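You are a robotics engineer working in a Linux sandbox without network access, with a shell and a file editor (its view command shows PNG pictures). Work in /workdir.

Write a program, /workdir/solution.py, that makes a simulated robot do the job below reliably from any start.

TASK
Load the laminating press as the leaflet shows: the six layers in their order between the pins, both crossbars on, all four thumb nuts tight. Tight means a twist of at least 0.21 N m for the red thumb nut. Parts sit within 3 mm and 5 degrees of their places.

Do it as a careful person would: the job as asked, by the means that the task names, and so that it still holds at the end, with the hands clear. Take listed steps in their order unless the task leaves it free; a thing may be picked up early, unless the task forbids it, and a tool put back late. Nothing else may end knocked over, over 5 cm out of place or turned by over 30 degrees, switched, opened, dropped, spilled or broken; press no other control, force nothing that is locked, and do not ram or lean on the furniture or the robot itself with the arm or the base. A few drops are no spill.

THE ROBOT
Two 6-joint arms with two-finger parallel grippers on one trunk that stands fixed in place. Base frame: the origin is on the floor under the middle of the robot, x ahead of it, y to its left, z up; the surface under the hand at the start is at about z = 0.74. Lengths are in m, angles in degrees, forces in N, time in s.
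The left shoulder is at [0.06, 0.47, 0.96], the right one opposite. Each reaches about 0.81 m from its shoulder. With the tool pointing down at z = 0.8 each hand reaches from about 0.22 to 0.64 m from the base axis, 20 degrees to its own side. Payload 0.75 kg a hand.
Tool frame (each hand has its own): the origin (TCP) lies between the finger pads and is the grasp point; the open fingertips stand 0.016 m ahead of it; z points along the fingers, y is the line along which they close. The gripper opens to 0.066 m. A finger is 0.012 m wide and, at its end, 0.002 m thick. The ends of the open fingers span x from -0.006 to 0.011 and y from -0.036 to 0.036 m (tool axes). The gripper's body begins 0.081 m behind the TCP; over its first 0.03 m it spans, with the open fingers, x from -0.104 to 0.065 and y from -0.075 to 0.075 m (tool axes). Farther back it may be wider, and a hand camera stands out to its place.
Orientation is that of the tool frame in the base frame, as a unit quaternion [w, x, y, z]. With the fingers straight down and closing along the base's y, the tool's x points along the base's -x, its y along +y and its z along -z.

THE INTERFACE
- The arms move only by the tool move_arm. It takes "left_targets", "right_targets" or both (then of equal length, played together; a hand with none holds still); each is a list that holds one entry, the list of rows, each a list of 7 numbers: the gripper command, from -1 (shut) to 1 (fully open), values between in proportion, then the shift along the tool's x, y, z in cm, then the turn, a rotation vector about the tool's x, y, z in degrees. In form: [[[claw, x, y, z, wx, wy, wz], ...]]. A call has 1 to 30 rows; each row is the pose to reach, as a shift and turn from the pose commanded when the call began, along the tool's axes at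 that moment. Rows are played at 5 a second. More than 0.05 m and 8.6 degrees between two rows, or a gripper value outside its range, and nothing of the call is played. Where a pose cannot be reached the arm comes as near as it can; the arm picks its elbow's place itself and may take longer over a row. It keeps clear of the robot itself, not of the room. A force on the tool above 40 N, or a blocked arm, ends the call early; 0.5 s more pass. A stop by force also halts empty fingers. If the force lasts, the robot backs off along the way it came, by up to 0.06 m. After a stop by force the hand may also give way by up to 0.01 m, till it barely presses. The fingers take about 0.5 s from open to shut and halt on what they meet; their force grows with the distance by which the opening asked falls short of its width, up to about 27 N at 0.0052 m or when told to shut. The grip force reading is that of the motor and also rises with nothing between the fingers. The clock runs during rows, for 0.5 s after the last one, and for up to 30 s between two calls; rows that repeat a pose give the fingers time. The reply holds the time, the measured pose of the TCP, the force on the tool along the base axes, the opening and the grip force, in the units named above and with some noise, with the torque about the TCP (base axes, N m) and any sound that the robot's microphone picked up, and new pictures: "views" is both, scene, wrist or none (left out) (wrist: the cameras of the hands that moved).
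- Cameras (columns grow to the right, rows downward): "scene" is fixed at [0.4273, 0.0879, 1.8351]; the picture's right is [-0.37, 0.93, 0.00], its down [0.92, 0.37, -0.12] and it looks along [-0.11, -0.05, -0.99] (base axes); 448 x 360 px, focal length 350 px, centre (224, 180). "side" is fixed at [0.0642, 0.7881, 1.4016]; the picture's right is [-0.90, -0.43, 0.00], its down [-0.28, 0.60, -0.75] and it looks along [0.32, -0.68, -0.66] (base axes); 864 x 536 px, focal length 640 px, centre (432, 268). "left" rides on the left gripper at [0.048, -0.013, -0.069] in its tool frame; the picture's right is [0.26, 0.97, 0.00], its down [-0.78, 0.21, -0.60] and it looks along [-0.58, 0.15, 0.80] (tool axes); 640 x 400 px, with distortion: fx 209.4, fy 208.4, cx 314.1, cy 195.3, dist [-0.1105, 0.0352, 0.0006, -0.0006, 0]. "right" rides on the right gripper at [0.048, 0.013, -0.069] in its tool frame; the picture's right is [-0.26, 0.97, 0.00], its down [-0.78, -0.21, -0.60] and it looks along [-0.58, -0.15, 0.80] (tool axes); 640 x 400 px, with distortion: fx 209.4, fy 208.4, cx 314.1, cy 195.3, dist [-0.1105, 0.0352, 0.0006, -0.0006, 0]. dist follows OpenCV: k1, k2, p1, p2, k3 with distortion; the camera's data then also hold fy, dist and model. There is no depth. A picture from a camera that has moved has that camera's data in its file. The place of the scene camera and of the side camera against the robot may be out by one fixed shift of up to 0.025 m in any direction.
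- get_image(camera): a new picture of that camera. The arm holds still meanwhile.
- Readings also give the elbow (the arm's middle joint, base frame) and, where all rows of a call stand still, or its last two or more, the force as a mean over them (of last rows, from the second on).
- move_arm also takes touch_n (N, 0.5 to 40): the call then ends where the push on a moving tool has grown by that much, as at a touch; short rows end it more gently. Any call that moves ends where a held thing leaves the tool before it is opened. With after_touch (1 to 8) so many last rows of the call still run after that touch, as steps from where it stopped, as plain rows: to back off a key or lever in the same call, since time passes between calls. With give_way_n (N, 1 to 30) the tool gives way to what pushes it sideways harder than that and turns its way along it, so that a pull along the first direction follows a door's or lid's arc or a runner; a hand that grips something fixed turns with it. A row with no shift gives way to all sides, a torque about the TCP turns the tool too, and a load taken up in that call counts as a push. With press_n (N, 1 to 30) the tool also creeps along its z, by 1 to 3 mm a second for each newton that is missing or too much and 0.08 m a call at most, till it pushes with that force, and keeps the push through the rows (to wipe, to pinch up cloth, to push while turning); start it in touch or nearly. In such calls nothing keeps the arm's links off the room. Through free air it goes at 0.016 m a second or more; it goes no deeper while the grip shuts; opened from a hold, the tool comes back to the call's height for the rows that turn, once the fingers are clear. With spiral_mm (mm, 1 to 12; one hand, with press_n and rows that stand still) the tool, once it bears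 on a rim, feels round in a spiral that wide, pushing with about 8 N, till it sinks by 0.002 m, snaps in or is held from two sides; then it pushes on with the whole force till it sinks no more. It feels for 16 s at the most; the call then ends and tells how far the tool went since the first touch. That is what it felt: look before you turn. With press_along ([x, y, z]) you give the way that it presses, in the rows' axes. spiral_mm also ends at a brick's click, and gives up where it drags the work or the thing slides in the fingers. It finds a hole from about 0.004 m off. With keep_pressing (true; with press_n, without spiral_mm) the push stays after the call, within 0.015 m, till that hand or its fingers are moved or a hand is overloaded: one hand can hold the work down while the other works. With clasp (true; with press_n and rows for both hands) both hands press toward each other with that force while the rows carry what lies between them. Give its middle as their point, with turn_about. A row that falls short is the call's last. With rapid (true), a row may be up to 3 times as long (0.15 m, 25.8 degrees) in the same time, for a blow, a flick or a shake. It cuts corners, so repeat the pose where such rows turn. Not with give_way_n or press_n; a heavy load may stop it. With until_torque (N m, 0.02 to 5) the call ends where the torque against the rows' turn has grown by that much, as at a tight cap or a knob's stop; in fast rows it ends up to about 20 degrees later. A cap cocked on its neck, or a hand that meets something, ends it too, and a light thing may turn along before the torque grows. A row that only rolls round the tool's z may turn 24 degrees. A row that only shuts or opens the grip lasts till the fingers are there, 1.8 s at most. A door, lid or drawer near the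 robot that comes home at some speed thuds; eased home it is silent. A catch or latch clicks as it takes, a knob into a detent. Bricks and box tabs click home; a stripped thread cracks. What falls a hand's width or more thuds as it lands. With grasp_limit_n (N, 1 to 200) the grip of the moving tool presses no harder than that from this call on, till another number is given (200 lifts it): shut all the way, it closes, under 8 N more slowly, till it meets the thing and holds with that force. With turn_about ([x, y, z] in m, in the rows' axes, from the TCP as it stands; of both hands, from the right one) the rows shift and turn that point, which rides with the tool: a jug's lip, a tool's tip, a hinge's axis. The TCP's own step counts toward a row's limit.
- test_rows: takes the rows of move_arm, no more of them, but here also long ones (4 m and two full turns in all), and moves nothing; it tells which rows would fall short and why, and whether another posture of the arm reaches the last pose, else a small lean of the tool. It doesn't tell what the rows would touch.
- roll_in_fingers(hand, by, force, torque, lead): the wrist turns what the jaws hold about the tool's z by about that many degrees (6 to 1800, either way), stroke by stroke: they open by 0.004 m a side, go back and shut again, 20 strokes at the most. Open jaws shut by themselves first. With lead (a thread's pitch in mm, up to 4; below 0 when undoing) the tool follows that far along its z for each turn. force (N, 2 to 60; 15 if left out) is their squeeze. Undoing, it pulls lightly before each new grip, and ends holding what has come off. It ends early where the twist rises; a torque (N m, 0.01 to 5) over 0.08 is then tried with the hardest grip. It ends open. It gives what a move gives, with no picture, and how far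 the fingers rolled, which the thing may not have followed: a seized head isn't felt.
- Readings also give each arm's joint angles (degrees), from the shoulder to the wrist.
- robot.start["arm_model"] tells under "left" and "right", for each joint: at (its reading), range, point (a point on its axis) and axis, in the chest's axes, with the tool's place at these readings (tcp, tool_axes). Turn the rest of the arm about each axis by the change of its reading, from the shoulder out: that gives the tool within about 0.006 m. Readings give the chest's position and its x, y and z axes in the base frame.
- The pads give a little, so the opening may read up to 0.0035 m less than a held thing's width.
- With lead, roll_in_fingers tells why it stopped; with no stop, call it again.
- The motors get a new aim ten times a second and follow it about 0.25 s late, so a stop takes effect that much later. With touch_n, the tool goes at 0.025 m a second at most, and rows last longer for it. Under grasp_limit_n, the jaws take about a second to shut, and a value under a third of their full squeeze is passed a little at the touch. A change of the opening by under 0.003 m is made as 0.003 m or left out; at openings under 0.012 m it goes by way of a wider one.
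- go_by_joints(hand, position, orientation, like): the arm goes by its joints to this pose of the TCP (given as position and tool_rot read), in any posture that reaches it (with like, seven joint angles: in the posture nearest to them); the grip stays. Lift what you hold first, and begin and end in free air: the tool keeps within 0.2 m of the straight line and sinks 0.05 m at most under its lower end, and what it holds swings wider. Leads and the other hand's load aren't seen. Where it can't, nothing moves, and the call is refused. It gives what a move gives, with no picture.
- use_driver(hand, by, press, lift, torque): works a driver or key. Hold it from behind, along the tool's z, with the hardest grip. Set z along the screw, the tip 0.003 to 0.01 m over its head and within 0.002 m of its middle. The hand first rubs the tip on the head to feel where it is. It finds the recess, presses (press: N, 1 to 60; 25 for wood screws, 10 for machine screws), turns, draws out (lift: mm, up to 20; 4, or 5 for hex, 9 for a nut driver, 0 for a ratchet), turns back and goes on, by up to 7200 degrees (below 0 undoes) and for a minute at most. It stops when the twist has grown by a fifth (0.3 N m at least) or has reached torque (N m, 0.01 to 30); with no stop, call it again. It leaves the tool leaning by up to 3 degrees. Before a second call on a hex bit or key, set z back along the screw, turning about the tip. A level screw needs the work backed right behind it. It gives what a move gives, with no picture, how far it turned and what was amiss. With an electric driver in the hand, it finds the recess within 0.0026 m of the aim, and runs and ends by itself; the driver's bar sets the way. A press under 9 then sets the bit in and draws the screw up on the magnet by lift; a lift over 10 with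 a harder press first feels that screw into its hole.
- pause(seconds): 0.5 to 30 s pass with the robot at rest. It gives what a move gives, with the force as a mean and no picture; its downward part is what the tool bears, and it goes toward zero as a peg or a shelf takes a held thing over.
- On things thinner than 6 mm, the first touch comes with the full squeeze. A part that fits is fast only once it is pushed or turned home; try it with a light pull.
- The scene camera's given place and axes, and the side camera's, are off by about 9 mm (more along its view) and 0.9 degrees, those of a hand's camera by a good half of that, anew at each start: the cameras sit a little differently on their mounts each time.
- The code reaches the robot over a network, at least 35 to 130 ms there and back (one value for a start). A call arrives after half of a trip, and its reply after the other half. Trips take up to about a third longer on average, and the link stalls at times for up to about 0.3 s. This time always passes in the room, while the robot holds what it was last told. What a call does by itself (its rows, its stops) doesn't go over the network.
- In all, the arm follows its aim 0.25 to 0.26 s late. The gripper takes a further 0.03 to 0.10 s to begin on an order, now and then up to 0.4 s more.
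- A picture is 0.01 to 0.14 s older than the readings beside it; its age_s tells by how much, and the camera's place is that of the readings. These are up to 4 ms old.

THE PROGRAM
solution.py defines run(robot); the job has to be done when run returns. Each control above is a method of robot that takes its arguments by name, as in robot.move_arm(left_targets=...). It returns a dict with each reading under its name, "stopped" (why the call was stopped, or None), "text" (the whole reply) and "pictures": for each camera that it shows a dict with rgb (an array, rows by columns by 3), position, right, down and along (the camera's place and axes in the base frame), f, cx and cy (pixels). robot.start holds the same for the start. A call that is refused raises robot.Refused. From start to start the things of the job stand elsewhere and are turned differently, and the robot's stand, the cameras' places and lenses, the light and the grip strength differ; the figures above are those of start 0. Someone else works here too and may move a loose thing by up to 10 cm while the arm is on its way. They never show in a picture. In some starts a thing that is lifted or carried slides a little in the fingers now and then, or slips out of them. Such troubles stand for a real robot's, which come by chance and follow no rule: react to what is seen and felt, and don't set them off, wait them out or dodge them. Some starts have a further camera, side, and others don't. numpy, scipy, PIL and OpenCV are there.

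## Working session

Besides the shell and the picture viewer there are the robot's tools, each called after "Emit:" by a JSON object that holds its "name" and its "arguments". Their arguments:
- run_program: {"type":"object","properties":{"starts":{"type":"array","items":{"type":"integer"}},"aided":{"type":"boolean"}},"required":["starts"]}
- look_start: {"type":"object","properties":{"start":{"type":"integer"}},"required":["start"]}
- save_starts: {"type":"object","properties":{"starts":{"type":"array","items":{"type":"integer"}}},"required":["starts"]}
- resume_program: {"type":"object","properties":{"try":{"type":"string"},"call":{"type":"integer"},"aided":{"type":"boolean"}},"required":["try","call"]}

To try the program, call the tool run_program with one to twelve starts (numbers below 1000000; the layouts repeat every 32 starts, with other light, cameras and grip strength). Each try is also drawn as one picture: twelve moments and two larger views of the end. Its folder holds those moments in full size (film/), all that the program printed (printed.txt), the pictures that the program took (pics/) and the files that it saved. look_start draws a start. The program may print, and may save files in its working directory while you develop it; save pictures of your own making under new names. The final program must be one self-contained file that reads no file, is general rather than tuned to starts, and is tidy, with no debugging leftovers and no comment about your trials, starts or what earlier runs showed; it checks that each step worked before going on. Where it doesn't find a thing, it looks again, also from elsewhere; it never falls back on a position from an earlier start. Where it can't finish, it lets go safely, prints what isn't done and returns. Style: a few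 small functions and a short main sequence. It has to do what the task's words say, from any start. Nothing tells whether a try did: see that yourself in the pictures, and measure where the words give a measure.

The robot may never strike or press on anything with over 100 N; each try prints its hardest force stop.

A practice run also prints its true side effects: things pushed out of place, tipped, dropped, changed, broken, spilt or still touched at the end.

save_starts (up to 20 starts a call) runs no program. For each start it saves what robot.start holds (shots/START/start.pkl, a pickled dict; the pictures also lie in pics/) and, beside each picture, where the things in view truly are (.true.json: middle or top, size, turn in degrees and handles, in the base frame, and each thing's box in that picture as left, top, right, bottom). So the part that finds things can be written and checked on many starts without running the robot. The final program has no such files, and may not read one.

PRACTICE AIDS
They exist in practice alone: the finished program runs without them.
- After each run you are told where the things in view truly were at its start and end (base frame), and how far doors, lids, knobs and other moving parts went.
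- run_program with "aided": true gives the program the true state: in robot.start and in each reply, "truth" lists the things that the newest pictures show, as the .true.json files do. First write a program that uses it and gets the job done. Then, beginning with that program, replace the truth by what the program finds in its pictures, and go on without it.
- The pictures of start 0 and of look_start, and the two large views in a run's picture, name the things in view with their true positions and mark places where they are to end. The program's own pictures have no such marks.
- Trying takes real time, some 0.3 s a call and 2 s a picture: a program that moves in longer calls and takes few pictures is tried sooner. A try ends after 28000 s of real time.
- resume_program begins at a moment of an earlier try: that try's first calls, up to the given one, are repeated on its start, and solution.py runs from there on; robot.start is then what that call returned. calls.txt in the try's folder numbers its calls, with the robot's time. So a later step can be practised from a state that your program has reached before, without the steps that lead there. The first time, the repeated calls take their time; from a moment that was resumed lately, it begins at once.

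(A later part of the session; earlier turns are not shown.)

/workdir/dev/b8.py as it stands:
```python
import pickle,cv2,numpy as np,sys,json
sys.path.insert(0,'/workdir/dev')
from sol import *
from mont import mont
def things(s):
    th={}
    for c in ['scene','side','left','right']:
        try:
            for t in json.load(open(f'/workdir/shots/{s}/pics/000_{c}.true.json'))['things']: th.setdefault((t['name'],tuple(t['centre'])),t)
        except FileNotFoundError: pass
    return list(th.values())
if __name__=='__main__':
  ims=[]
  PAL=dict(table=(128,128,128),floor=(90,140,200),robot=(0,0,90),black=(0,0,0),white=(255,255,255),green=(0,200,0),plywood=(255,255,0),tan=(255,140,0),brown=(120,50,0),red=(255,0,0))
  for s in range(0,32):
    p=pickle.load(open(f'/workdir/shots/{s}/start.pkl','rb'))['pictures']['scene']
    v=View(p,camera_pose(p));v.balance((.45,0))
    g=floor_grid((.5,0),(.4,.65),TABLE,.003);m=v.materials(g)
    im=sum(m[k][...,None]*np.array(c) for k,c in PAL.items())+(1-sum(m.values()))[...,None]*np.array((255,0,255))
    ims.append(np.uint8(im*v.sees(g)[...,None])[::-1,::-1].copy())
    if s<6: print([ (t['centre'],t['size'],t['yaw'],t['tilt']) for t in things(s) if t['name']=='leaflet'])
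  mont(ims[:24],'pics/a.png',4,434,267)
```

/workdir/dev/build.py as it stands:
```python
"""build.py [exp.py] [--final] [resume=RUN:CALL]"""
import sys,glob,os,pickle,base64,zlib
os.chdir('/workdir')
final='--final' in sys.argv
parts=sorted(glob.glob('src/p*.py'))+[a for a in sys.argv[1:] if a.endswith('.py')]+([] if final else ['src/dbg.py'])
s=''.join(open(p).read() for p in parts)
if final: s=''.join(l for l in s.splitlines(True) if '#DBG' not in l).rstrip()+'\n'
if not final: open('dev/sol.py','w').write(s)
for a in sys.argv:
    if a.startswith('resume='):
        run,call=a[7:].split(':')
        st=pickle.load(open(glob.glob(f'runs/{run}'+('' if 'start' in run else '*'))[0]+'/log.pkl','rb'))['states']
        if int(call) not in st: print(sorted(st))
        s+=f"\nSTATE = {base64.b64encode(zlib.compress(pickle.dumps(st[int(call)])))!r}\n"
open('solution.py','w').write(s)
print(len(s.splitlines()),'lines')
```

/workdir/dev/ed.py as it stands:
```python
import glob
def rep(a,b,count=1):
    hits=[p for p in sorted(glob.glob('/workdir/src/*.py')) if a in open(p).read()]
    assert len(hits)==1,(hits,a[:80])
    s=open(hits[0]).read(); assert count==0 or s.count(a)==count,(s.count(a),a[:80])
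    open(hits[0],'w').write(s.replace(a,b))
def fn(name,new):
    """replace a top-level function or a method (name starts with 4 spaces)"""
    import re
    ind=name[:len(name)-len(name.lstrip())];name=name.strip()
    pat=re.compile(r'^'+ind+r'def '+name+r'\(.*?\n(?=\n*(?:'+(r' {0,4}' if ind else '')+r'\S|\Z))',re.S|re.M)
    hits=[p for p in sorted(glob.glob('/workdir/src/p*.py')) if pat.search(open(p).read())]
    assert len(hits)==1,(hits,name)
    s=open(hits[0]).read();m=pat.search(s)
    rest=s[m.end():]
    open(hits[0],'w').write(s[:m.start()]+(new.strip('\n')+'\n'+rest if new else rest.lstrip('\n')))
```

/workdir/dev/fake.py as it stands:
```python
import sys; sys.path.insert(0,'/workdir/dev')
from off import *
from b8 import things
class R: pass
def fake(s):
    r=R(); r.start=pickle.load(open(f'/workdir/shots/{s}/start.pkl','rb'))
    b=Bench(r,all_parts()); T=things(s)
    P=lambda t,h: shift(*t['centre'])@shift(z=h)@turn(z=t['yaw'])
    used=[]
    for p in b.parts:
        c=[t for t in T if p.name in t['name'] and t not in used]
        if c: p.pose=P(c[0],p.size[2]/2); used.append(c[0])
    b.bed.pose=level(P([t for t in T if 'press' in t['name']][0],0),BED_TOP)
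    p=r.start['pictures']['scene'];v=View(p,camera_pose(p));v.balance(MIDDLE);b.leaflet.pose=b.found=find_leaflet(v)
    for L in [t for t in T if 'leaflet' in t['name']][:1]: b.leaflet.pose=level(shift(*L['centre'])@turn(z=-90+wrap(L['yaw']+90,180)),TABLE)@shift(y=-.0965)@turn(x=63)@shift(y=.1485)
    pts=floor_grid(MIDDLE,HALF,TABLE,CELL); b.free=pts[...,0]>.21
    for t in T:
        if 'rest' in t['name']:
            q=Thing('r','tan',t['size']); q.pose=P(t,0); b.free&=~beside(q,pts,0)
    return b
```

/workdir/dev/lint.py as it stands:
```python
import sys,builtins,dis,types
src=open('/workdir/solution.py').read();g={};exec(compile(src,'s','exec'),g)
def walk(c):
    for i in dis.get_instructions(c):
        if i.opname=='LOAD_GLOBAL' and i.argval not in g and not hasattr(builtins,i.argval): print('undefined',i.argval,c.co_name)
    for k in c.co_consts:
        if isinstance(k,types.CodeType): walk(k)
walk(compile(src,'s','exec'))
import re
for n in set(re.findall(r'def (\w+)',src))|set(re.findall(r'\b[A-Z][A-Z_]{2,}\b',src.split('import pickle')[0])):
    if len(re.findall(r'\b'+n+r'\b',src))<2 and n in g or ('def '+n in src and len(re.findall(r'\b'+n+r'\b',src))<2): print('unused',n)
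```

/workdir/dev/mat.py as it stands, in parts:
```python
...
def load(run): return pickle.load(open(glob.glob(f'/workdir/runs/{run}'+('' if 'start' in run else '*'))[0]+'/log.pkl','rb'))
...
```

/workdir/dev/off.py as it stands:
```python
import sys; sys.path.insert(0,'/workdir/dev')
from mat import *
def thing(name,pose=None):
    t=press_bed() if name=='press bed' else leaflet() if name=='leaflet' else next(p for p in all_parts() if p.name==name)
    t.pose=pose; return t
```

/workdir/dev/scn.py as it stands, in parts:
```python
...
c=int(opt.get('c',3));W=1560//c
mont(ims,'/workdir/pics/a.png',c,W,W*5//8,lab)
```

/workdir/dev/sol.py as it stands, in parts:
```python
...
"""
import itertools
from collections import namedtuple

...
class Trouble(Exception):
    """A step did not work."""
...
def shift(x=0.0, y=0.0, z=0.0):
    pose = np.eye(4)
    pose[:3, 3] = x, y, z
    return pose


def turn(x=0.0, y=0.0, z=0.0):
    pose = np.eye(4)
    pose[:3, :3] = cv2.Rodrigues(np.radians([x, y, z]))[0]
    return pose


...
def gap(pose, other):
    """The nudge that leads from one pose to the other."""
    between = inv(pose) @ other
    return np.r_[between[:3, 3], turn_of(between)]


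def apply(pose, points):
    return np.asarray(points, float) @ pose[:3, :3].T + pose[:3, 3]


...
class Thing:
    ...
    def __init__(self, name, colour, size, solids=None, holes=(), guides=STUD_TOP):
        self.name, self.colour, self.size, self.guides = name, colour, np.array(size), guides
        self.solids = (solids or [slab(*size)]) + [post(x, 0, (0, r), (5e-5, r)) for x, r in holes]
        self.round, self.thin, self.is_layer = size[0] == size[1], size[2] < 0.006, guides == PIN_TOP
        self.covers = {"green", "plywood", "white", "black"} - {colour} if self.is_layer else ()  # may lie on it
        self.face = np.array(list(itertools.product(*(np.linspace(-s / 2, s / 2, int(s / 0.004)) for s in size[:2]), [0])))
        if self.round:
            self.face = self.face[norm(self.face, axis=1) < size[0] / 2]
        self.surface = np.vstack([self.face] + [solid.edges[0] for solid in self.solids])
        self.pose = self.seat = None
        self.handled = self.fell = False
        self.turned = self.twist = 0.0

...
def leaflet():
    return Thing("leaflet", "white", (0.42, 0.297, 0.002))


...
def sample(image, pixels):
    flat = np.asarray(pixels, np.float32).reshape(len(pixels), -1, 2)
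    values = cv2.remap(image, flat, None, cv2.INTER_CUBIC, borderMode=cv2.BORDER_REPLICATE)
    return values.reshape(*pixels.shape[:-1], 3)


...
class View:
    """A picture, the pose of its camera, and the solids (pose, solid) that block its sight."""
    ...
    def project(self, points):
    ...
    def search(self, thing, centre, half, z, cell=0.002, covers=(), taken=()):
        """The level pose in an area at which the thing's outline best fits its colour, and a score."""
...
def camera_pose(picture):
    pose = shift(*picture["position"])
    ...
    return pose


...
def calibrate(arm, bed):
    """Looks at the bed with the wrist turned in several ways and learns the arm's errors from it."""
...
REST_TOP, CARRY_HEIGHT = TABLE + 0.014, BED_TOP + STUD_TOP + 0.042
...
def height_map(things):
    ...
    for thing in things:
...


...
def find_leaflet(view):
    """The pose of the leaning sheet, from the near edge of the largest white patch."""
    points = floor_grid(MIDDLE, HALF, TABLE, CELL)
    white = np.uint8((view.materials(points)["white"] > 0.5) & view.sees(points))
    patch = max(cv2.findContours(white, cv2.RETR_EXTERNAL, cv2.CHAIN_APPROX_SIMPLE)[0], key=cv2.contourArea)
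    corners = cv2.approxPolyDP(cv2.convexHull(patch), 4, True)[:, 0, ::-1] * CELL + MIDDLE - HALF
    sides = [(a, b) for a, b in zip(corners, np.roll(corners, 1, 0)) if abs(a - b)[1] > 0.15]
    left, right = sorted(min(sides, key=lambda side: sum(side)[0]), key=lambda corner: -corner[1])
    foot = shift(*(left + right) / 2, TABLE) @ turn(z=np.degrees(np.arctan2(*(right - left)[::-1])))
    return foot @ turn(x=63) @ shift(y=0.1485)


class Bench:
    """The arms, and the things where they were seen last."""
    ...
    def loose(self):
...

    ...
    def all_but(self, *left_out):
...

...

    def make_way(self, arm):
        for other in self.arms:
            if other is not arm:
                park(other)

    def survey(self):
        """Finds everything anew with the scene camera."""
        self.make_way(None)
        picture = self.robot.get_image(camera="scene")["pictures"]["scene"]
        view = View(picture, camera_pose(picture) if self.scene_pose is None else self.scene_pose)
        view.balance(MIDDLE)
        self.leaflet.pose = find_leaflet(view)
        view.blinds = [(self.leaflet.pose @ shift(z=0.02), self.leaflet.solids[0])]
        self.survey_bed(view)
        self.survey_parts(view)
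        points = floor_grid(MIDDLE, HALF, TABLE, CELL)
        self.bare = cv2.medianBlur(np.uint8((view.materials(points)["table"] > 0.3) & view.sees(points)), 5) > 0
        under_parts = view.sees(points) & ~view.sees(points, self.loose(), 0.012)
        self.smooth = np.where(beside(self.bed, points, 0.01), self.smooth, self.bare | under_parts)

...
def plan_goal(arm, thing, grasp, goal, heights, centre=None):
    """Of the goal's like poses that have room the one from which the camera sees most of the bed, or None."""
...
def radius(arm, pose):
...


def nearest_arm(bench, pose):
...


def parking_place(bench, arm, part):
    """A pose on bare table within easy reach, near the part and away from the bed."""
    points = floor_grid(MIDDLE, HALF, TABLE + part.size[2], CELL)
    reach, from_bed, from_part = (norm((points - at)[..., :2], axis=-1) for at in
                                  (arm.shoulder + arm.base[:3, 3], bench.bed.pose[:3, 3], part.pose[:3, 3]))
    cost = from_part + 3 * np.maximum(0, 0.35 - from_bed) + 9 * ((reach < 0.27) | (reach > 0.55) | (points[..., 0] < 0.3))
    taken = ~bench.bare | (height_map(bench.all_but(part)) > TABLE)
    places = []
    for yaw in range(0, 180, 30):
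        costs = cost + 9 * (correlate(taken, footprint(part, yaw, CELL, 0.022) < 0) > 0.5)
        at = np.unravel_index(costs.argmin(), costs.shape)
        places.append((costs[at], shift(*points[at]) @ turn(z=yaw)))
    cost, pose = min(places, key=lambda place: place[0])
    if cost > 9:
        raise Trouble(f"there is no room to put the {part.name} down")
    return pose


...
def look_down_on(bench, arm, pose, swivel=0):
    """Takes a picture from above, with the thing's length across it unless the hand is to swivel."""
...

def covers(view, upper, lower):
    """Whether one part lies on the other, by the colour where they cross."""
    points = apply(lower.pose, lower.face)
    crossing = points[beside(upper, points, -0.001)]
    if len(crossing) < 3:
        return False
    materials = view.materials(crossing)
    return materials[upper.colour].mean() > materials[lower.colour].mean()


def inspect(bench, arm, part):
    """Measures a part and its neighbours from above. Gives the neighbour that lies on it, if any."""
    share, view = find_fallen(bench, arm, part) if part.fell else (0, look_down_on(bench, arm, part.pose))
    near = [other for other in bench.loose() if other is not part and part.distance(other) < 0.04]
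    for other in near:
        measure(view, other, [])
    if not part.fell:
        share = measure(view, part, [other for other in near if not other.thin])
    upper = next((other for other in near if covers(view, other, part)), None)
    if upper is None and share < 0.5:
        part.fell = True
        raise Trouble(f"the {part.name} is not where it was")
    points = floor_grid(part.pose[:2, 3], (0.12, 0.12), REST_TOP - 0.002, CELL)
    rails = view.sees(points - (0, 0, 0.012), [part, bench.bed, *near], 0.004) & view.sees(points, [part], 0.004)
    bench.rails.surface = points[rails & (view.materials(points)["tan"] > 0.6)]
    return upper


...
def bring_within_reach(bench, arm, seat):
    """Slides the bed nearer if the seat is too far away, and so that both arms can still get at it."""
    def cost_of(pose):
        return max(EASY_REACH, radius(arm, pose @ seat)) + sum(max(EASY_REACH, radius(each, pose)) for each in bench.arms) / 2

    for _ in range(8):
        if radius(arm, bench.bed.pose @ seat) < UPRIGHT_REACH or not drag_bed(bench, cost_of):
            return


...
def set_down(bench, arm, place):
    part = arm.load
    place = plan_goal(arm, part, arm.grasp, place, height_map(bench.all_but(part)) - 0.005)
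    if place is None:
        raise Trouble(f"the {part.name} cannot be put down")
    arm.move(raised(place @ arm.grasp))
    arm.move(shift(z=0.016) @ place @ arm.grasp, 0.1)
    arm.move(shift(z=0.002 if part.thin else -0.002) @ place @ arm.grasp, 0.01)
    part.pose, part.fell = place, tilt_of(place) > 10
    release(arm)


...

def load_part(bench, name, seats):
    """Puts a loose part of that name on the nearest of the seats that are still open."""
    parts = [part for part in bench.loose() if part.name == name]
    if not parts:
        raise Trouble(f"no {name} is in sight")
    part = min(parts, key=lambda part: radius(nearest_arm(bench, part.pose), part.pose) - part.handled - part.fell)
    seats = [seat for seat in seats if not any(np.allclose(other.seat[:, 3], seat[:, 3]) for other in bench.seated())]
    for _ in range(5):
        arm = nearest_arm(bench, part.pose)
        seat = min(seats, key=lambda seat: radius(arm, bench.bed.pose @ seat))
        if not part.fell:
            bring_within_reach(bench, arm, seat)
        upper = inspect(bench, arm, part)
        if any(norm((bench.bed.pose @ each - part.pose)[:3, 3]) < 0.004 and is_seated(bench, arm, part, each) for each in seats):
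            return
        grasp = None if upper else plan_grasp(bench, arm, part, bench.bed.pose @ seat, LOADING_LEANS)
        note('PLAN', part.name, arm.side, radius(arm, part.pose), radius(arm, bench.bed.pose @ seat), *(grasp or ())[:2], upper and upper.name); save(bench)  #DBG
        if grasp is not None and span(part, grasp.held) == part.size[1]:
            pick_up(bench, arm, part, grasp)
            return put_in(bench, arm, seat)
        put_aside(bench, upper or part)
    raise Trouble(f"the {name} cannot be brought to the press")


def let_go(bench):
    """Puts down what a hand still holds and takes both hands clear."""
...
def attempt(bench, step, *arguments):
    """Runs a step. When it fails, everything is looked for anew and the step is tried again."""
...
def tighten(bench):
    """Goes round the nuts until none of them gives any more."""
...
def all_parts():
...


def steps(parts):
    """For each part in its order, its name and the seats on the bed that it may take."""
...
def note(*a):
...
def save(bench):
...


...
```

```bash
cd /workdir && cat dev/slips.py; cat > dev/moved.py <<'P'
"""moved.py RUNPREFIX: things that jumped while no hand was near"""
import sys,glob,pickle,numpy as np
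for d in sorted(glob.glob(f'/workdir/runs/{sys.argv[1]}*')):
    try: L=pickle.load(open(d+'/log.pkl','rb'))['log']
    except Exception as e: continue
    last={};out=[];low={}
    for i,(n,kw,r) in enumerate(L):
        for k,(c,j) in last.items():
            low[k]=min([low.get(k,9)]+[np.linalg.norm((np.array(r[s+'_position'])-c)*(0.5,0.5,2)) for s in('left','right') if s+'_position' in r])
        for t in r.get('truth') or []:
            k=t['name'];c=np.array(t['centre'])
            if k in last and np.linalg.norm(c-last[k][0])>0.008 and low.get(k,9)>0.15: out.append((k,last[k][1],i,round(r.get('time_s',0)),np.round(1000*(c-last[k][0])).tolist(),round(low[k],2)))
            last[k]=(c,i);low[k]=9
    print(d.split('/')[-1],out[:6])
P
python3 dev/moved.py 023; python3 dev/moved.py 022
```

```text
import sys,glob,pickle,numpy as np
for p in sorted(glob.glob(f'/workdir/runs/{sys.argv[1]}*/log.pkl')):
    L=pickle.load(open(p,'rb'))['log']
    for i,(n,kw,r) in enumerate(L):
        if 'left the tool' in r['text']:
            side='left' if 'left_targets' in kw else 'right'
            j=i
            while j>0 and not (L[j][1].get('grasp_limit_n')): j-=1
            print(p.split('/')[-2],i,side,'since grip %.1f s'%(r['time_s']-L[j][2]['time_s']),'calls',i-j,'from',L[j][2][side+'_position'],'at',r[side+'_position'],'open',L[j][2][side+'_opening'],r[side+'_opening'],'lim',L[j][1]['grasp_limit_n'])
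023_start1 [('cork pad', 0, 0, 7, [7.0, -430.0, 0.0], 9), ('beech crossbar', 0, 0, 7, [-66.0, -16.0, 0.0], 9), ('red thumb nut', 0, 0, 7, [-70.0, -20.0, 0.0], 9), ('red thumb nut', 0, 0, 7, [7.0, -420.0, 0.0], 9), ('red thumb nut', 0, 0, 7, [-86.0, -228.0, 0.0], 9), ('cork pad', 0, 1, 8, [-7.0, 430.0, 0.0], np.float64(0.47))]
023_start10 [('cork pad', 0, 0, 7, [-5.0, -583.0, 0.0], 9), ('beech crossbar', 0, 0, 7, [30.0, -156.0, 0.0], 9), ('red thumb nut', 0, 0, 7, [-15.0, -86.0, 0.0], 9), ('red thumb nut', 0, 0, 7, [-11.0, -391.0, 0.0], 9), ('red thumb nut', 0, 0, 7, [-26.0, -98.0, 0.0], 9), ('cork pad', 0, 1, 8, [5.0, 583.0, 0.0], np.float64(0.47))]
023_start11 [('cork pad', 0, 0, 7, [6.0, -603.0, 0.0], 9), ('beech crossbar', 0, 0, 7, [-6.0, -158.0, 0.0], 9), ('red thumb nut', 0, 0, 7, [0.0, -78.0, 0.0], 9), ('red thumb nut', 0, 0, 7, [-21.0, -415.0, 0.0], 9), ('red thumb nut', 0, 0, 7, [0.0, -150.0, 0.0], 9), ('cork pad', 0, 1, 9, [-6.0, 603.0, 0.0], np.float64(0.67))]
023_start12 [('cork pad', 0, 0, 7, [-2.0, -620.0, 0.0], 9), ('beech crossbar', 0, 0, 7, [-75.0, -76.0, 0.0], 9), ('red thumb nut', 0, 0, 7, [-76.0, -25.0, 0.0], 9), ('red thumb nut', 0, 0, 7, [-1.0, -386.0, 0.0], 9), ('red thumb nut', 0, 0, 7, [46.0, -170.0, 0.0], 9), ('cork pad', 0, 1, 8, [2.0, 620.0, 0.0], np.float64(0.67))]
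023_start14 [('cork pad', 0, 0, 7, [7.0, -512.0, 0.0], 9), ('beech crossbar', 0, 0, 7, [7.0, -181.0, 0.0], 9), ('red thumb nut', 0, 0, 7, [-118.0, -120.0, 0.0], 9), ('red thumb nut', 0, 0, 7, [-6.0, -473.0, 0.0], 9), ('red thumb nut', 0, 0, 7, [61.0, -58.0, 0.0], 9), ('cork pad', 0, 1, 8, [-7.0, 512.0, 0.0], np.float64(0.55))]
023_start15 [('cork pad', 0, 0, 7, [1.0, -549.0, 0.0], 9), ('beech crossbar', 0, 0, 7, [-26.0, -171.0, 0.0], 9), ('red thumb nut', 0, 0, 7, [-5.0, -107.0, 0.0], 9), ('red thumb nut', 0, 0, 7, [3.0, -466.0, 0.0], 9), ('red thumb nut', 0, 0, 7, [97.0, 20.0, 0.0], 9), ('cork pad', 0, 1, 8, [-1.0, 549.0, 0.0], np.float64(0.66))]
023_start16 [('cork pad', 0, 0, 7, [12.0, -561.0, 0.0], 9), ('beech crossbar', 0, 0, 7, [-4.0, -170.0, 0.0], 9), ('red thumb nut', 0, 0, 7, [-71.0, 11.0, 0.0], 9), ('red thumb nut', 0, 0, 7, [14.0, -452.0, 0.0], 9), ('red thumb nut', 0, 0, 7, [-7.0, -125.0, 0.0], 9), ('cork pad', 0, 1, 10, [-12.0, 561.0, 0.0], np.float64(0.53))]
023_start2 [('cork pad', 0, 0, 7, [13.0, -574.0, 0.0], 9), ('beech crossbar', 0, 0, 7, [9.0, -155.0, 0.0], 9), ('red thumb nut', 0, 0, 7, [-131.0, 5.0, 0.0], 9), ('red thumb nut', 0, 0, 7, [59.0, -531.0, 0.0], 9), ('red thumb nut', 0, 0, 7, [60.0, -6.0, 0.0], 9), ('cork pad', 0, 1, 9, [-13.0, 574.0, 0.0], np.float64(0.63))]
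023_start4 [('cork pad', 0, 0, 7, [21.0, -641.0, 0.0], 9), ('beech crossbar', 0, 0, 7, [-10.0, -206.0, 0.0], 9), ('red thumb nut', 0, 0, 7, [-92.0, -197.0, 0.0], 9), ('red thumb nut', 0, 0, 7, [175.0, -381.0, 0.0], 9), ('red thumb nut', 0, 0, 7, [-50.0, -112.0, 0.0], 9), ('cork pad', 0, 1, 10, [-21.0, 641.0, 0.0], np.float64(0.57))]
023_start5 [('cork pad', 0, 0, 7, [20.0, -585.0, 0.0], 9), ('beech crossbar', 0, 0, 7, [78.0, -172.0, 0.0], 9), ('red thumb nut', 0, 0, 7, [-31.0, -192.0, 0.0], 9), ('red thumb nut', 0, 0, 7, [-34.0, -315.0, 0.0], 9), ('red thumb nut', 0, 0, 7, [-17.0, -193.0, 0.0], 9), ('cork pad', 0, 1, 9, [-20.0, 585.0, 0.0], np.float64(0.53))]
023_start7 [('cork pad', 0, 0, 7, [-6.0, -589.0, 0.0], 9), ('beech crossbar', 0, 0, 7, [-31.0, -173.0, 0.0], 9), ('red thumb nut', 0, 0, 7, [-69.0, -105.0, 0.0], 9), ('red thumb nut', 0, 0, 7, [140.0, -377.0, 0.0], 9), ('red thumb nut', 0, 0, 7, [24.0, -91.0, 0.0], 9), ('cork pad', 0, 1, 9, [6.0, 589.0, 0.0], np.float64(0.67))]
023_start8 [('cork pad', 0, 0, 7, [-9.0, -630.0, 0.0], 9), ('beech crossbar', 0, 0, 7, [13.0, -193.0, 0.0], 9), ('red thumb nut', 0, 0, 7, [-22.0, -63.0, 0.0], 9), ('red thumb nut', 0, 0, 7, [-3.0, -431.0, 0.0], 9), ('red thumb nut', 0, 0, 7, [-51.0, -94.0, 0.0], 9), ('cork pad', 0, 1, 9, [9.0, 630.0, 0.0], np.float64(0.49))]
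022_start1 [('cork pad', 0, 0, 7, [7.0, -430.0, 0.0], 9), ('beech crossbar', 0, 0, 7, [-66.0, -16.0, 0.0], 9), ('red thumb nut', 0, 0, 7, [-70.0, -20.0, 0.0], 9), ('red thumb nut', 0, 0, 7, [7.0, -420.0, 0.0], 9), ('red thumb nut', 0, 0, 7, [-86.0, -228.0, 0.0], 9), ('cork pad', 0, 1, 8, [-7.0, 430.0, 0.0], np.float64(0.47))]
022_start10 [('cork pad', 0, 0, 7, [-5.0, -583.0, 0.0], 9), ('beech crossbar', 0, 0, 7, [30.0, -156.0, 0.0], 9), ('red thumb nut', 0, 0, 7, [-15.0, -86.0, 0.0], 9), ('red thumb nut', 0, 0, 7, [-11.0, -391.0, 0.0], 9), ('red thumb nut', 0, 0, 7, [-26.0, -98.0, 0.0], 9), ('cork pad', 0, 1, 8, [5.0, 583.0, 0.0], np.float64(0.47))]
022_start11 [('cork pad', 0, 0, 7, [6.0, -603.0, 0.0], 9), ('beech crossbar', 0, 0, 7, [-6.0, -158.0, 0.0], 9), ('red thumb nut', 0, 0, 7, [0.0, -78.0, 0.0], 9), ('red thumb nut', 0, 0, 7, [-21.0, -415.0, 0.0], 9), ('red thumb nut', 0, 0, 7, [0.0, -150.0, 0.0], 9), ('cork pad', 0, 1, 9, [-6.0, 603.0, 0.0], np.float64(0.67))]
022_start12 [('cork pad', 0, 0, 7, [-2.0, -620.0, 0.0], 9), ('beech crossbar', 0, 0, 7, [-75.0, -76.0, 0.0], 9), ('red thumb nut', 0, 0, 7, [-76.0, -25.0, 0.0], 9), ('red thumb nut', 0, 0, 7, [-1.0, -386.0, 0.0], 9), ('red thumb nut', 0, 0, 7, [46.0, -170.0, 0.0], 9), ('cork pad', 0, 1, 8, [2.0, 620.0, 0.0], np.float64(0.67))]
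022_start13 [('cork pad', 0, 0, 7, [4.0, -581.0, 0.0], 9), ('beech crossbar', 0, 0, 7, [-49.0, -107.0, 0.0], 9), ('red thumb nut', 0, 0, 7, [-63.0, -99.0, 0.0], 9), ('red thumb nut', 0, 0, 7, [-41.0, -411.0, 0.0], 9), ('red thumb nut', 0, 0, 7, [34.0, -92.0, 0.0], 9), ('cork pad', 0, 1, 9, [-4.0, 581.0, 0.0], np.float64(0.54))]
022_start2 [('cork pad', 0, 0, 7, [13.0, -574.0, 0.0], 9), ('beech crossbar', 0, 0, 7, [9.0, -155.0, 0.0], 9), ('red thumb nut', 0, 0, 7, [-131.0, 5.0, 0.0], 9), ('red thumb nut', 0, 0, 7, [59.0, -531.0, 0.0], 9), ('red thumb nut', 0, 0, 7, [60.0, -6.0, 0.0], 9), ('cork pad', 0, 1, 9, [-13.0, 574.0, 0.0], np.float64(0.63))]
022_start4 [('cork pad', 0, 0, 7, [21.0, -641.0, 0.0], 9), ('beech crossbar', 0, 0, 7, [-10.0, -206.0, 0.0], 9), ('red thumb nut', 0, 0, 7, [-92.0, -197.0, 0.0], 9), ('red thumb nut', 0, 0, 7, [175.0, -381.0, 0.0], 9), ('red thumb nut', 0, 0, 7, [-50.0, -112.0, 0.0], 9), ('cork pad', 0, 1, 10, [-21.0, 641.0, 0.0], np.float64(0.57))]
022_start5 [('cork pad', 0, 0, 7, [20.0, -585.0, 0.0], 9), ('beech crossbar', 0, 0, 7, [78.0, -172.0, 0.0], 9), ('red thumb nut', 0, 0, 7, [-31.0, -192.0, 0.0], 9), ('red thumb nut', 0, 0, 7, [-34.0, -315.0, 0.0], 9), ('red thumb nut', 0, 0, 7, [-17.0, -193.0, 0.0], 9), ('cork pad', 0, 1, 9, [-20.0, 585.0, 0.0], np.float64(0.53))]
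022_start6 [('cork pad', 0, 0, 7, [15.0, -609.0, 0.0], 9), ('beech crossbar', 0, 0, 7, [-71.0, -233.0, 0.0], 9), ('red thumb nut', 0, 0, 7, [-40.0, -73.0, 0.0], 9), ('red thumb nut', 0, 0, 7, [8.0, -403.0, 0.0], 9), ('red thumb nut', 0, 0, 7, [113.0, -111.0, 0.0], 9), ('batten rest', 0, 0, 7, [-17.0, 592.0, 0.0], 9)]
022_start7 [('cork pad', 0, 0, 7, [-6.0, -589.0, 0.0], 9), ('beech crossbar', 0, 0, 7, [-31.0, -173.0, 0.0], 9), ('red thumb nut', 0, 0, 7, [-69.0, -105.0, 0.0], 9), ('red thumb nut', 0, 0, 7, [140.0, -377.0, 0.0], 9), ('red thumb nut', 0, 0, 7, [24.0, -91.0, 0.0], 9), ('cork pad', 0, 1, 9, [6.0, 589.0, 0.0], np.float64(0.67))]
022_start8 [('cork pad', 0, 0, 7, [-9.0, -630.0, 0.0], 9), ('beech crossbar', 0, 0, 7, [13.0, -193.0, 0.0], 9), ('red thumb nut', 0, 0, 7, [-22.0, -63.0, 0.0], 9), ('red thumb nut', 0, 0, 7, [-3.0, -431.0, 0.0], 9), ('red thumb nut', 0, 0, 7, [-51.0, -94.0, 0.0], 9), ('cork pad', 0, 1, 9, [9.0, 630.0, 0.0], np.float64(0.49))]
022_start9 [('cork pad', 0, 0, 6, [-26.0, -605.0, 0.0], 9), ('beech crossbar', 0, 0, 6, [-56.0, -105.0, 0.0], 9), ('red thumb nut', 0, 0, 6, [-114.0, 1.0, 0.0], 9), ('red thumb nut', 0, 0, 6, [22.0, -309.0, 0.0], 9), ('red thumb nut', 0, 0, 6, [1.0, -86.0, 0.0], 9), ('cork pad', 0, 1, 6, [26.0, 605.0, 0.0], np.float64(0.48))]
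```

```bash
cd /workdir && cat > dev/moved.py <<'P'
"""moved.py RUNPREFIX: things that appear at a new place where no hand has been low"""
import sys,glob,pickle,numpy as np
for d in sorted(glob.glob(f'/workdir/runs/{sys.argv[1]}*')):
    try: L=pickle.load(open(d+'/log.pkl','rb'))['log']
    except Exception as e: continue
    seen={};out=[];hands=[(9,9,9)]
    for i,(n,kw,r) in enumerate(L):
        hands+=[r[s+'_position'] for s in('left','right') if s+'_position' in r and (r[s+'_position'][2]<0.87 or r[s+'_opening']<0.052)]
        for t in r.get('truth') or []:
            k=t['name'];c=np.array(t['centre']);S=seen.setdefault(k,[])
            dist=min([9]+[np.linalg.norm(c-s) for s in S])
            if dist>0.008:
                S.append(c)
                if i>6 and np.linalg.norm((np.array(hands)-c)[:,:2],axis=1).min()>0.11: out.append((k,i,round(dist*1000)))
    print(d.split('/')[-1],out[:3])
P
python3 dev/moved.py 023; python3 dev/moved.py 022; grep -il "moved\|someone" runs/02[23]*/*.txt | head
```

```text
023_start1 [('batten rest', 7, 450), ('leaflet', 7, 9000)]
023_start10 [('batten rest', 7, 599), ('leaflet', 12, 9000)]
023_start11 [('batten rest', 7, 588), ('leaflet', 12, 9000)]
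023_start12 [('batten rest', 7, 602), ('leaflet', 12, 9000)]
023_start14 [('batten rest', 7, 522), ('leaflet', 7, 9000)]
023_start15 [('batten rest', 7, 582), ('leaflet', 7, 9000)]
023_start16 [('batten rest', 7, 579), ('leaflet', 23, 9000)]
023_start2 [('batten rest', 7, 586), ('leaflet', 7, 9000)]
023_start4 []
023_start5 [('batten rest', 7, 590), ('leaflet', 7, 9000)]
023_start7 [('batten rest', 7, 596), ('leaflet', 7, 9000)]
023_start8 [('batten rest', 7, 617), ('leaflet', 12, 9000)]
022_start1 [('batten rest', 7, 450), ('leaflet', 7, 9000)]
022_start10 [('batten rest', 7, 599), ('leaflet', 12, 9000)]
022_start11 [('batten rest', 7, 588), ('leaflet', 12, 9000)]
022_start12 [('batten rest', 7, 602), ('leaflet', 12, 9000)]
022_start13 [('batten rest', 7, 564)]
022_start2 [('batten rest', 7, 586), ('leaflet', 7, 9000)]
022_start4 []
022_start5 [('batten rest', 7, 590), ('leaflet', 7, 9000)]
022_start6 [('leaflet', 7, 9000)]
022_start7 [('batten rest', 7, 596), ('leaflet', 7, 9000)]
022_start8 [('batten rest', 7, 617), ('leaflet', 12, 9000)]
022_start9 [('leaflet', 11, 9000)]
```

```bash
cd /workdir && sed -i 's/if i>6 and/if i>0 and dist<0.13 and/' dev/moved.py && python3 dev/moved.py 023; python3 dev/moved.py 022; ls runs/023_start2; cat runs/023_start2/printed.txt | head -20
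```

```text
023_start1 []
023_start10 []
023_start11 []
023_start12 []
023_start14 []
023_start15 []
023_start16 []
023_start2 []
023_start4 []
023_start5 []
023_start7 []
023_start8 []
022_start1 []
022_start10 []
022_start11 []
022_start12 []
022_start13 []
022_start2 []
022_start4 []
022_start5 []
022_start6 []
022_start7 []
022_start8 []
022_start9 []
calls.txt
film
film.png
log.pkl
pics
printed.txt
solution.py
trace.txt
DONE
```

```bash
cd /workdir && for d in runs/022_* runs/023_start{2,7,8,10}; do echo -n "$(basename $d): "; grep -h "TROUBLE" $d/trace.txt | cut -c1-70 | head -3 | tr '\n' ';'; echo; done
```

```text
022_start1: 173 v38: TROUBLE the green backing strip cannot be gripped;268 v53: TROUBLE the green backing strip cannot be gripped;277 v56: TROUBLE the green backing strip cannot be gripped;
022_start10: 44 v14: TROUBLE the cork pad cannot be gripped;53 v17: TROUBLE the cork pad cannot be gripped;89 v25: TROUBLE the left arm was stopped on its way;
022_start11: 204 v53: TROUBLE the cork pad cannot be gripped;211 v56: TROUBLE the cork pad cannot be gripped;218 v59: TROUBLE the cork pad cannot be gripped;
022_start12: 40 v14: TROUBLE the cork pad cannot be gripped;274 v70: TROUBLE no black caul is in sight;278 v71: TROUBLE no black caul is in sight;
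022_start13: 286 v72: TROUBLE the crossbar is not where it was;335 v83: TROUBLE the crossbar sits badly in the fingers;447 v101: TROUBLE the crossbar does not go in;
022_start2: 97 v25: TROUBLE the right arm was stopped on its way;200 v50: TROUBLE the left arm was stopped on its way;344 v83: TROUBLE the crossbar cannot be gripped;
022_start4: 90 v27: TROUBLE the green backing strip cannot be gripped;207 v49: TROUBLE the plywood core cannot be gripped;298 v64: TROUBLE the plywood core cannot be gripped;
022_start5: 43 v14: TROUBLE the cork pad cannot be gripped;50 v17: TROUBLE the cork pad cannot be gripped;57 v20: TROUBLE the cork pad cannot be gripped;
022_start6: 332 v84: TROUBLE the press bed is not where it was;
022_start7: 120 v26: TROUBLE the cork pad cannot be gripped;301 v66: TROUBLE the left arm was stopped on its way;310 v69: TROUBLE the white laminate strip cannot be gripped;
022_start8: 64 v17: TROUBLE the cork pad cannot be gripped;71 v20: TROUBLE the cork pad cannot be gripped;78 v23: TROUBLE the cork pad cannot be gripped;
022_start9: 173 v40: TROUBLE the green backing strip cannot be gripped;
023_start2: 
023_start7: 
023_start8: 
023_start10: 378 v81: TROUBLE the left arm was stopped on its way;
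```

```bash
cd /workdir && python3 - <<'P'
import sys; sys.path.insert(0,'dev')
from ed import *
fn('run','''
def learn_arm(bench, arm):
    """Calibrates an arm on the bed, which has to stay where it is meanwhile."""
    before = bench.bed.pose
    calibrate(arm, bench.bed)
    bench.survey()
    if norm(gap(before, bench.bed.pose) * np.repeat([1, 0.002], 3)) > 0.005:
        raise Trouble("the press bed has been moved")


def withdraw(bench):
    """Leaves both hands empty and clear. A part that has no better place is let go where the hand is."""
    for step in (let_go, let_go, drop_loads, Bench.make_way):
        try:
            step(bench)
        except (Trouble, bench.robot.Refused) as trouble:
            print(f"While taking the hands clear: {trouble}.")


def run(robot):
    bench = Bench(robot, all_parts())
    try:
        attempt(bench, Bench.survey)
        for arm in bench.arms:
            attempt(bench, learn_arm, arm)
        for name, seats in steps(bench.parts):
            attempt(bench, load_part, name, seats)
            save(bench)  #DBG
        tighten(bench)
        print("The press is loaded and its four thumb nuts are tight.")
    except (Trouble, robot.Refused) as trouble:
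        left_over = ", ".join(part.name for part in bench.parts if part.seat is None) or "nothing"
        print(f"Stopped: {trouble}. Not loaded: {left_over}. The thumb nuts are not all tight.")
    withdraw(bench)
''')
rep("    def make_way(self, arm):\n","    def make_way(self, arm=None):\n        \"\"\"Parks every arm but that one.\"\"\"\n")
rep("self.make_way(None)","self.make_way()")
P
grep -n "make_way" src/*.py
```

```text
src/p4_bench.py:68:    def make_way(self, arm=None):
src/p4_bench.py:76:        self.make_way()
src/p6_handling.py:5:    bench.make_way(arm)
src/p6_handling.py:183:    bench.make_way(arm)
src/p9_main.py:32:    for step in (let_go, let_go, drop_loads, Bench.make_way):
```

```bash
cd /workdir && python3 - <<'P'
import sys; sys.path.insert(0,'dev')
from ed import *
fn('withdraw','''
def withdraw(bench):
    let_go(bench)
    bench.make_way()
''')
rep("    withdraw(bench)\n","    with contextlib.suppress(Trouble, robot.Refused):\n        attempt(bench, withdraw)\n")
rep("import itertools\nfrom coll","import contextlib\nimport itertools\nfrom coll")
rep('''    if cost > 9:
        raise Trouble(f"there is no room to put the {part.name} down")
    return pose
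''','''    return pose if cost < 9 else part.home
''')
rep('''"""A pose on bare table within easy reach, near the part and away from the bed."""''','''"""A pose on bare table within easy reach, near the part and away from the bed; else where it lay."""''')
rep("        self.pose = self.seat = None\n","        self.pose = self.home = self.seat = None  # where it is, where it lay last, and where on the bed it sits\n")
rep('''    part = arm.load
    place = plan_goal(arm, part, arm.grasp, place, height_map(bench.all_but(part)) - 0.005)
    if place is None:
        raise Trouble(f"the {part.name} cannot be put down")
''','''    """Puts the held part down at that place or, if the hand has no room there, back where it lay."""
    part = arm.load
    place = plan_goal(arm, part, arm.grasp, place, height_map(bench.all_but(part)) - 0.005)
    if place is None:
        place = part.home
''')
rep('''    if upper is None and share < 0.5:
        part.fell = True
        raise Trouble(f"the {part.name} is not where it was")
''','''    if upper is None and share < 0.5:
        part.pose, part.fell = None if part.fell else part.pose, True
        raise Trouble(f"the {part.name} is not where it was")
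    part.home = part.pose
''')
rep('''def covers(view, upper, lower):''','''def look_around(bench, part):
    """Searches the table with the hands' cameras for a part that the scene camera does not show."""
    others = [other for other in bench.parts if other.pose is not None]
    for arm, bearing in itertools.product(bench.arms, (55, 30, 5)):
        spot = shift(*arm.shoulder) @ turn(z=arm.sign * bearing) @ shift(0.48) @ turn(z=90)
        view = look_down_on(bench, arm, spot)
        pose, score = view.search(part, spot[:2, 3], (0.2, 0.2), REST_TOP + part.size[2], 0.003, part.covers, others)
        note('  around', pose, score)  #DBG
        if score > 0.15:
            part.pose, part.fell = pose, True
            return
    raise Trouble(f"no {part.name} is in sight")


def covers(view, upper, lower):''')
rep('''    parts = [part for part in bench.loose() if part.name == name]
    if not parts:
        raise Trouble(f"no {name} is in sight")
    part = min(parts, key=lambda part: radius(nearest_arm(bench, part.pose), part.pose) - part.handled - part.fell)
''','''    part = next_part(bench, name)
''')
rep('''def load_part(bench, name, seats):''','''def next_part(bench, name):
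    """Of the loose parts of that name the one that has been begun with, else the one in easiest reach."""
    parts = [part for part in bench.parts if part.name == name and part.seat is None]
    if all(part.pose is None for part in parts):
        look_around(bench, parts[0])
    return min((part for part in parts if part.pose is not None),
               key=lambda part: radius(nearest_arm(bench, part.pose), part.pose) - part.handled - part.fell)


def load_part(bench, name, seats):''')
P
python3 dev/build.py && python3 dev/lint.py
```

```text
1535 lines
undefined STATE restore
unused restore
unused __getattr__
```

```bash
cd /workdir && python3 - <<'P'
import sys; sys.path.insert(0,'dev')
from ed import *
rep('''    patch = max(cv2.findContours(white, cv2.RETR_EXTERNAL, cv2.CHAIN_APPROX_SIMPLE)[0], key=cv2.contourArea)
''','''    patches, _ = cv2.findContours(white, cv2.RETR_EXTERNAL, cv2.CHAIN_APPROX_SIMPLE)
    patch = max(patches, key=cv2.contourArea, default=np.int32([[0, 0]]))
''')
rep('''    left, right = sorted(min(sides''','''    if not sides:
        raise Trouble("the leaflet is not in sight")
    left, right = sorted(min(sides''')
rep('''    for _ in range(8):
        if radius(arm, bench.bed.pose @ seat) < UP''','''    for _ in range(12):
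        if radius(arm, bench.bed.pose @ seat) < UP''')
P
python3 dev/build.py; cat > dev/t.py <<'P'
from fake import *
tiles=[]
for s in range(40):
    b=fake(s);P=b.robot.start['pictures']
    if 'side' not in P: continue
    p=P['side'];v=View(p,camera_pose(p))
    x,y=np.meshgrid(np.linspace(-.23,.23,230),np.linspace(.16,-.16,160))
    pts=apply(b.leaflet.pose,np.stack([x,y,0*x],-1))
    im=np.uint8(np.clip(sample(np.float32(p['rgb']),v.project(pts)),0,255)).copy()
    cv2.putText(im,str(s),(2,14),0,.5,(255,0,0),1);tiles.append(im)
tiles=tiles[:24]
while len(tiles)%6: tiles.append(tiles[0]*0)
cv2.imwrite('/workdir/pics/a.png',np.vstack([np.hstack(tiles[i:i+6]) for i in range(0,len(tiles),6)])[...,::-1]);print(len(tiles))
P
cd dev && python3 t.py
```

```text
1538 lines
24
```

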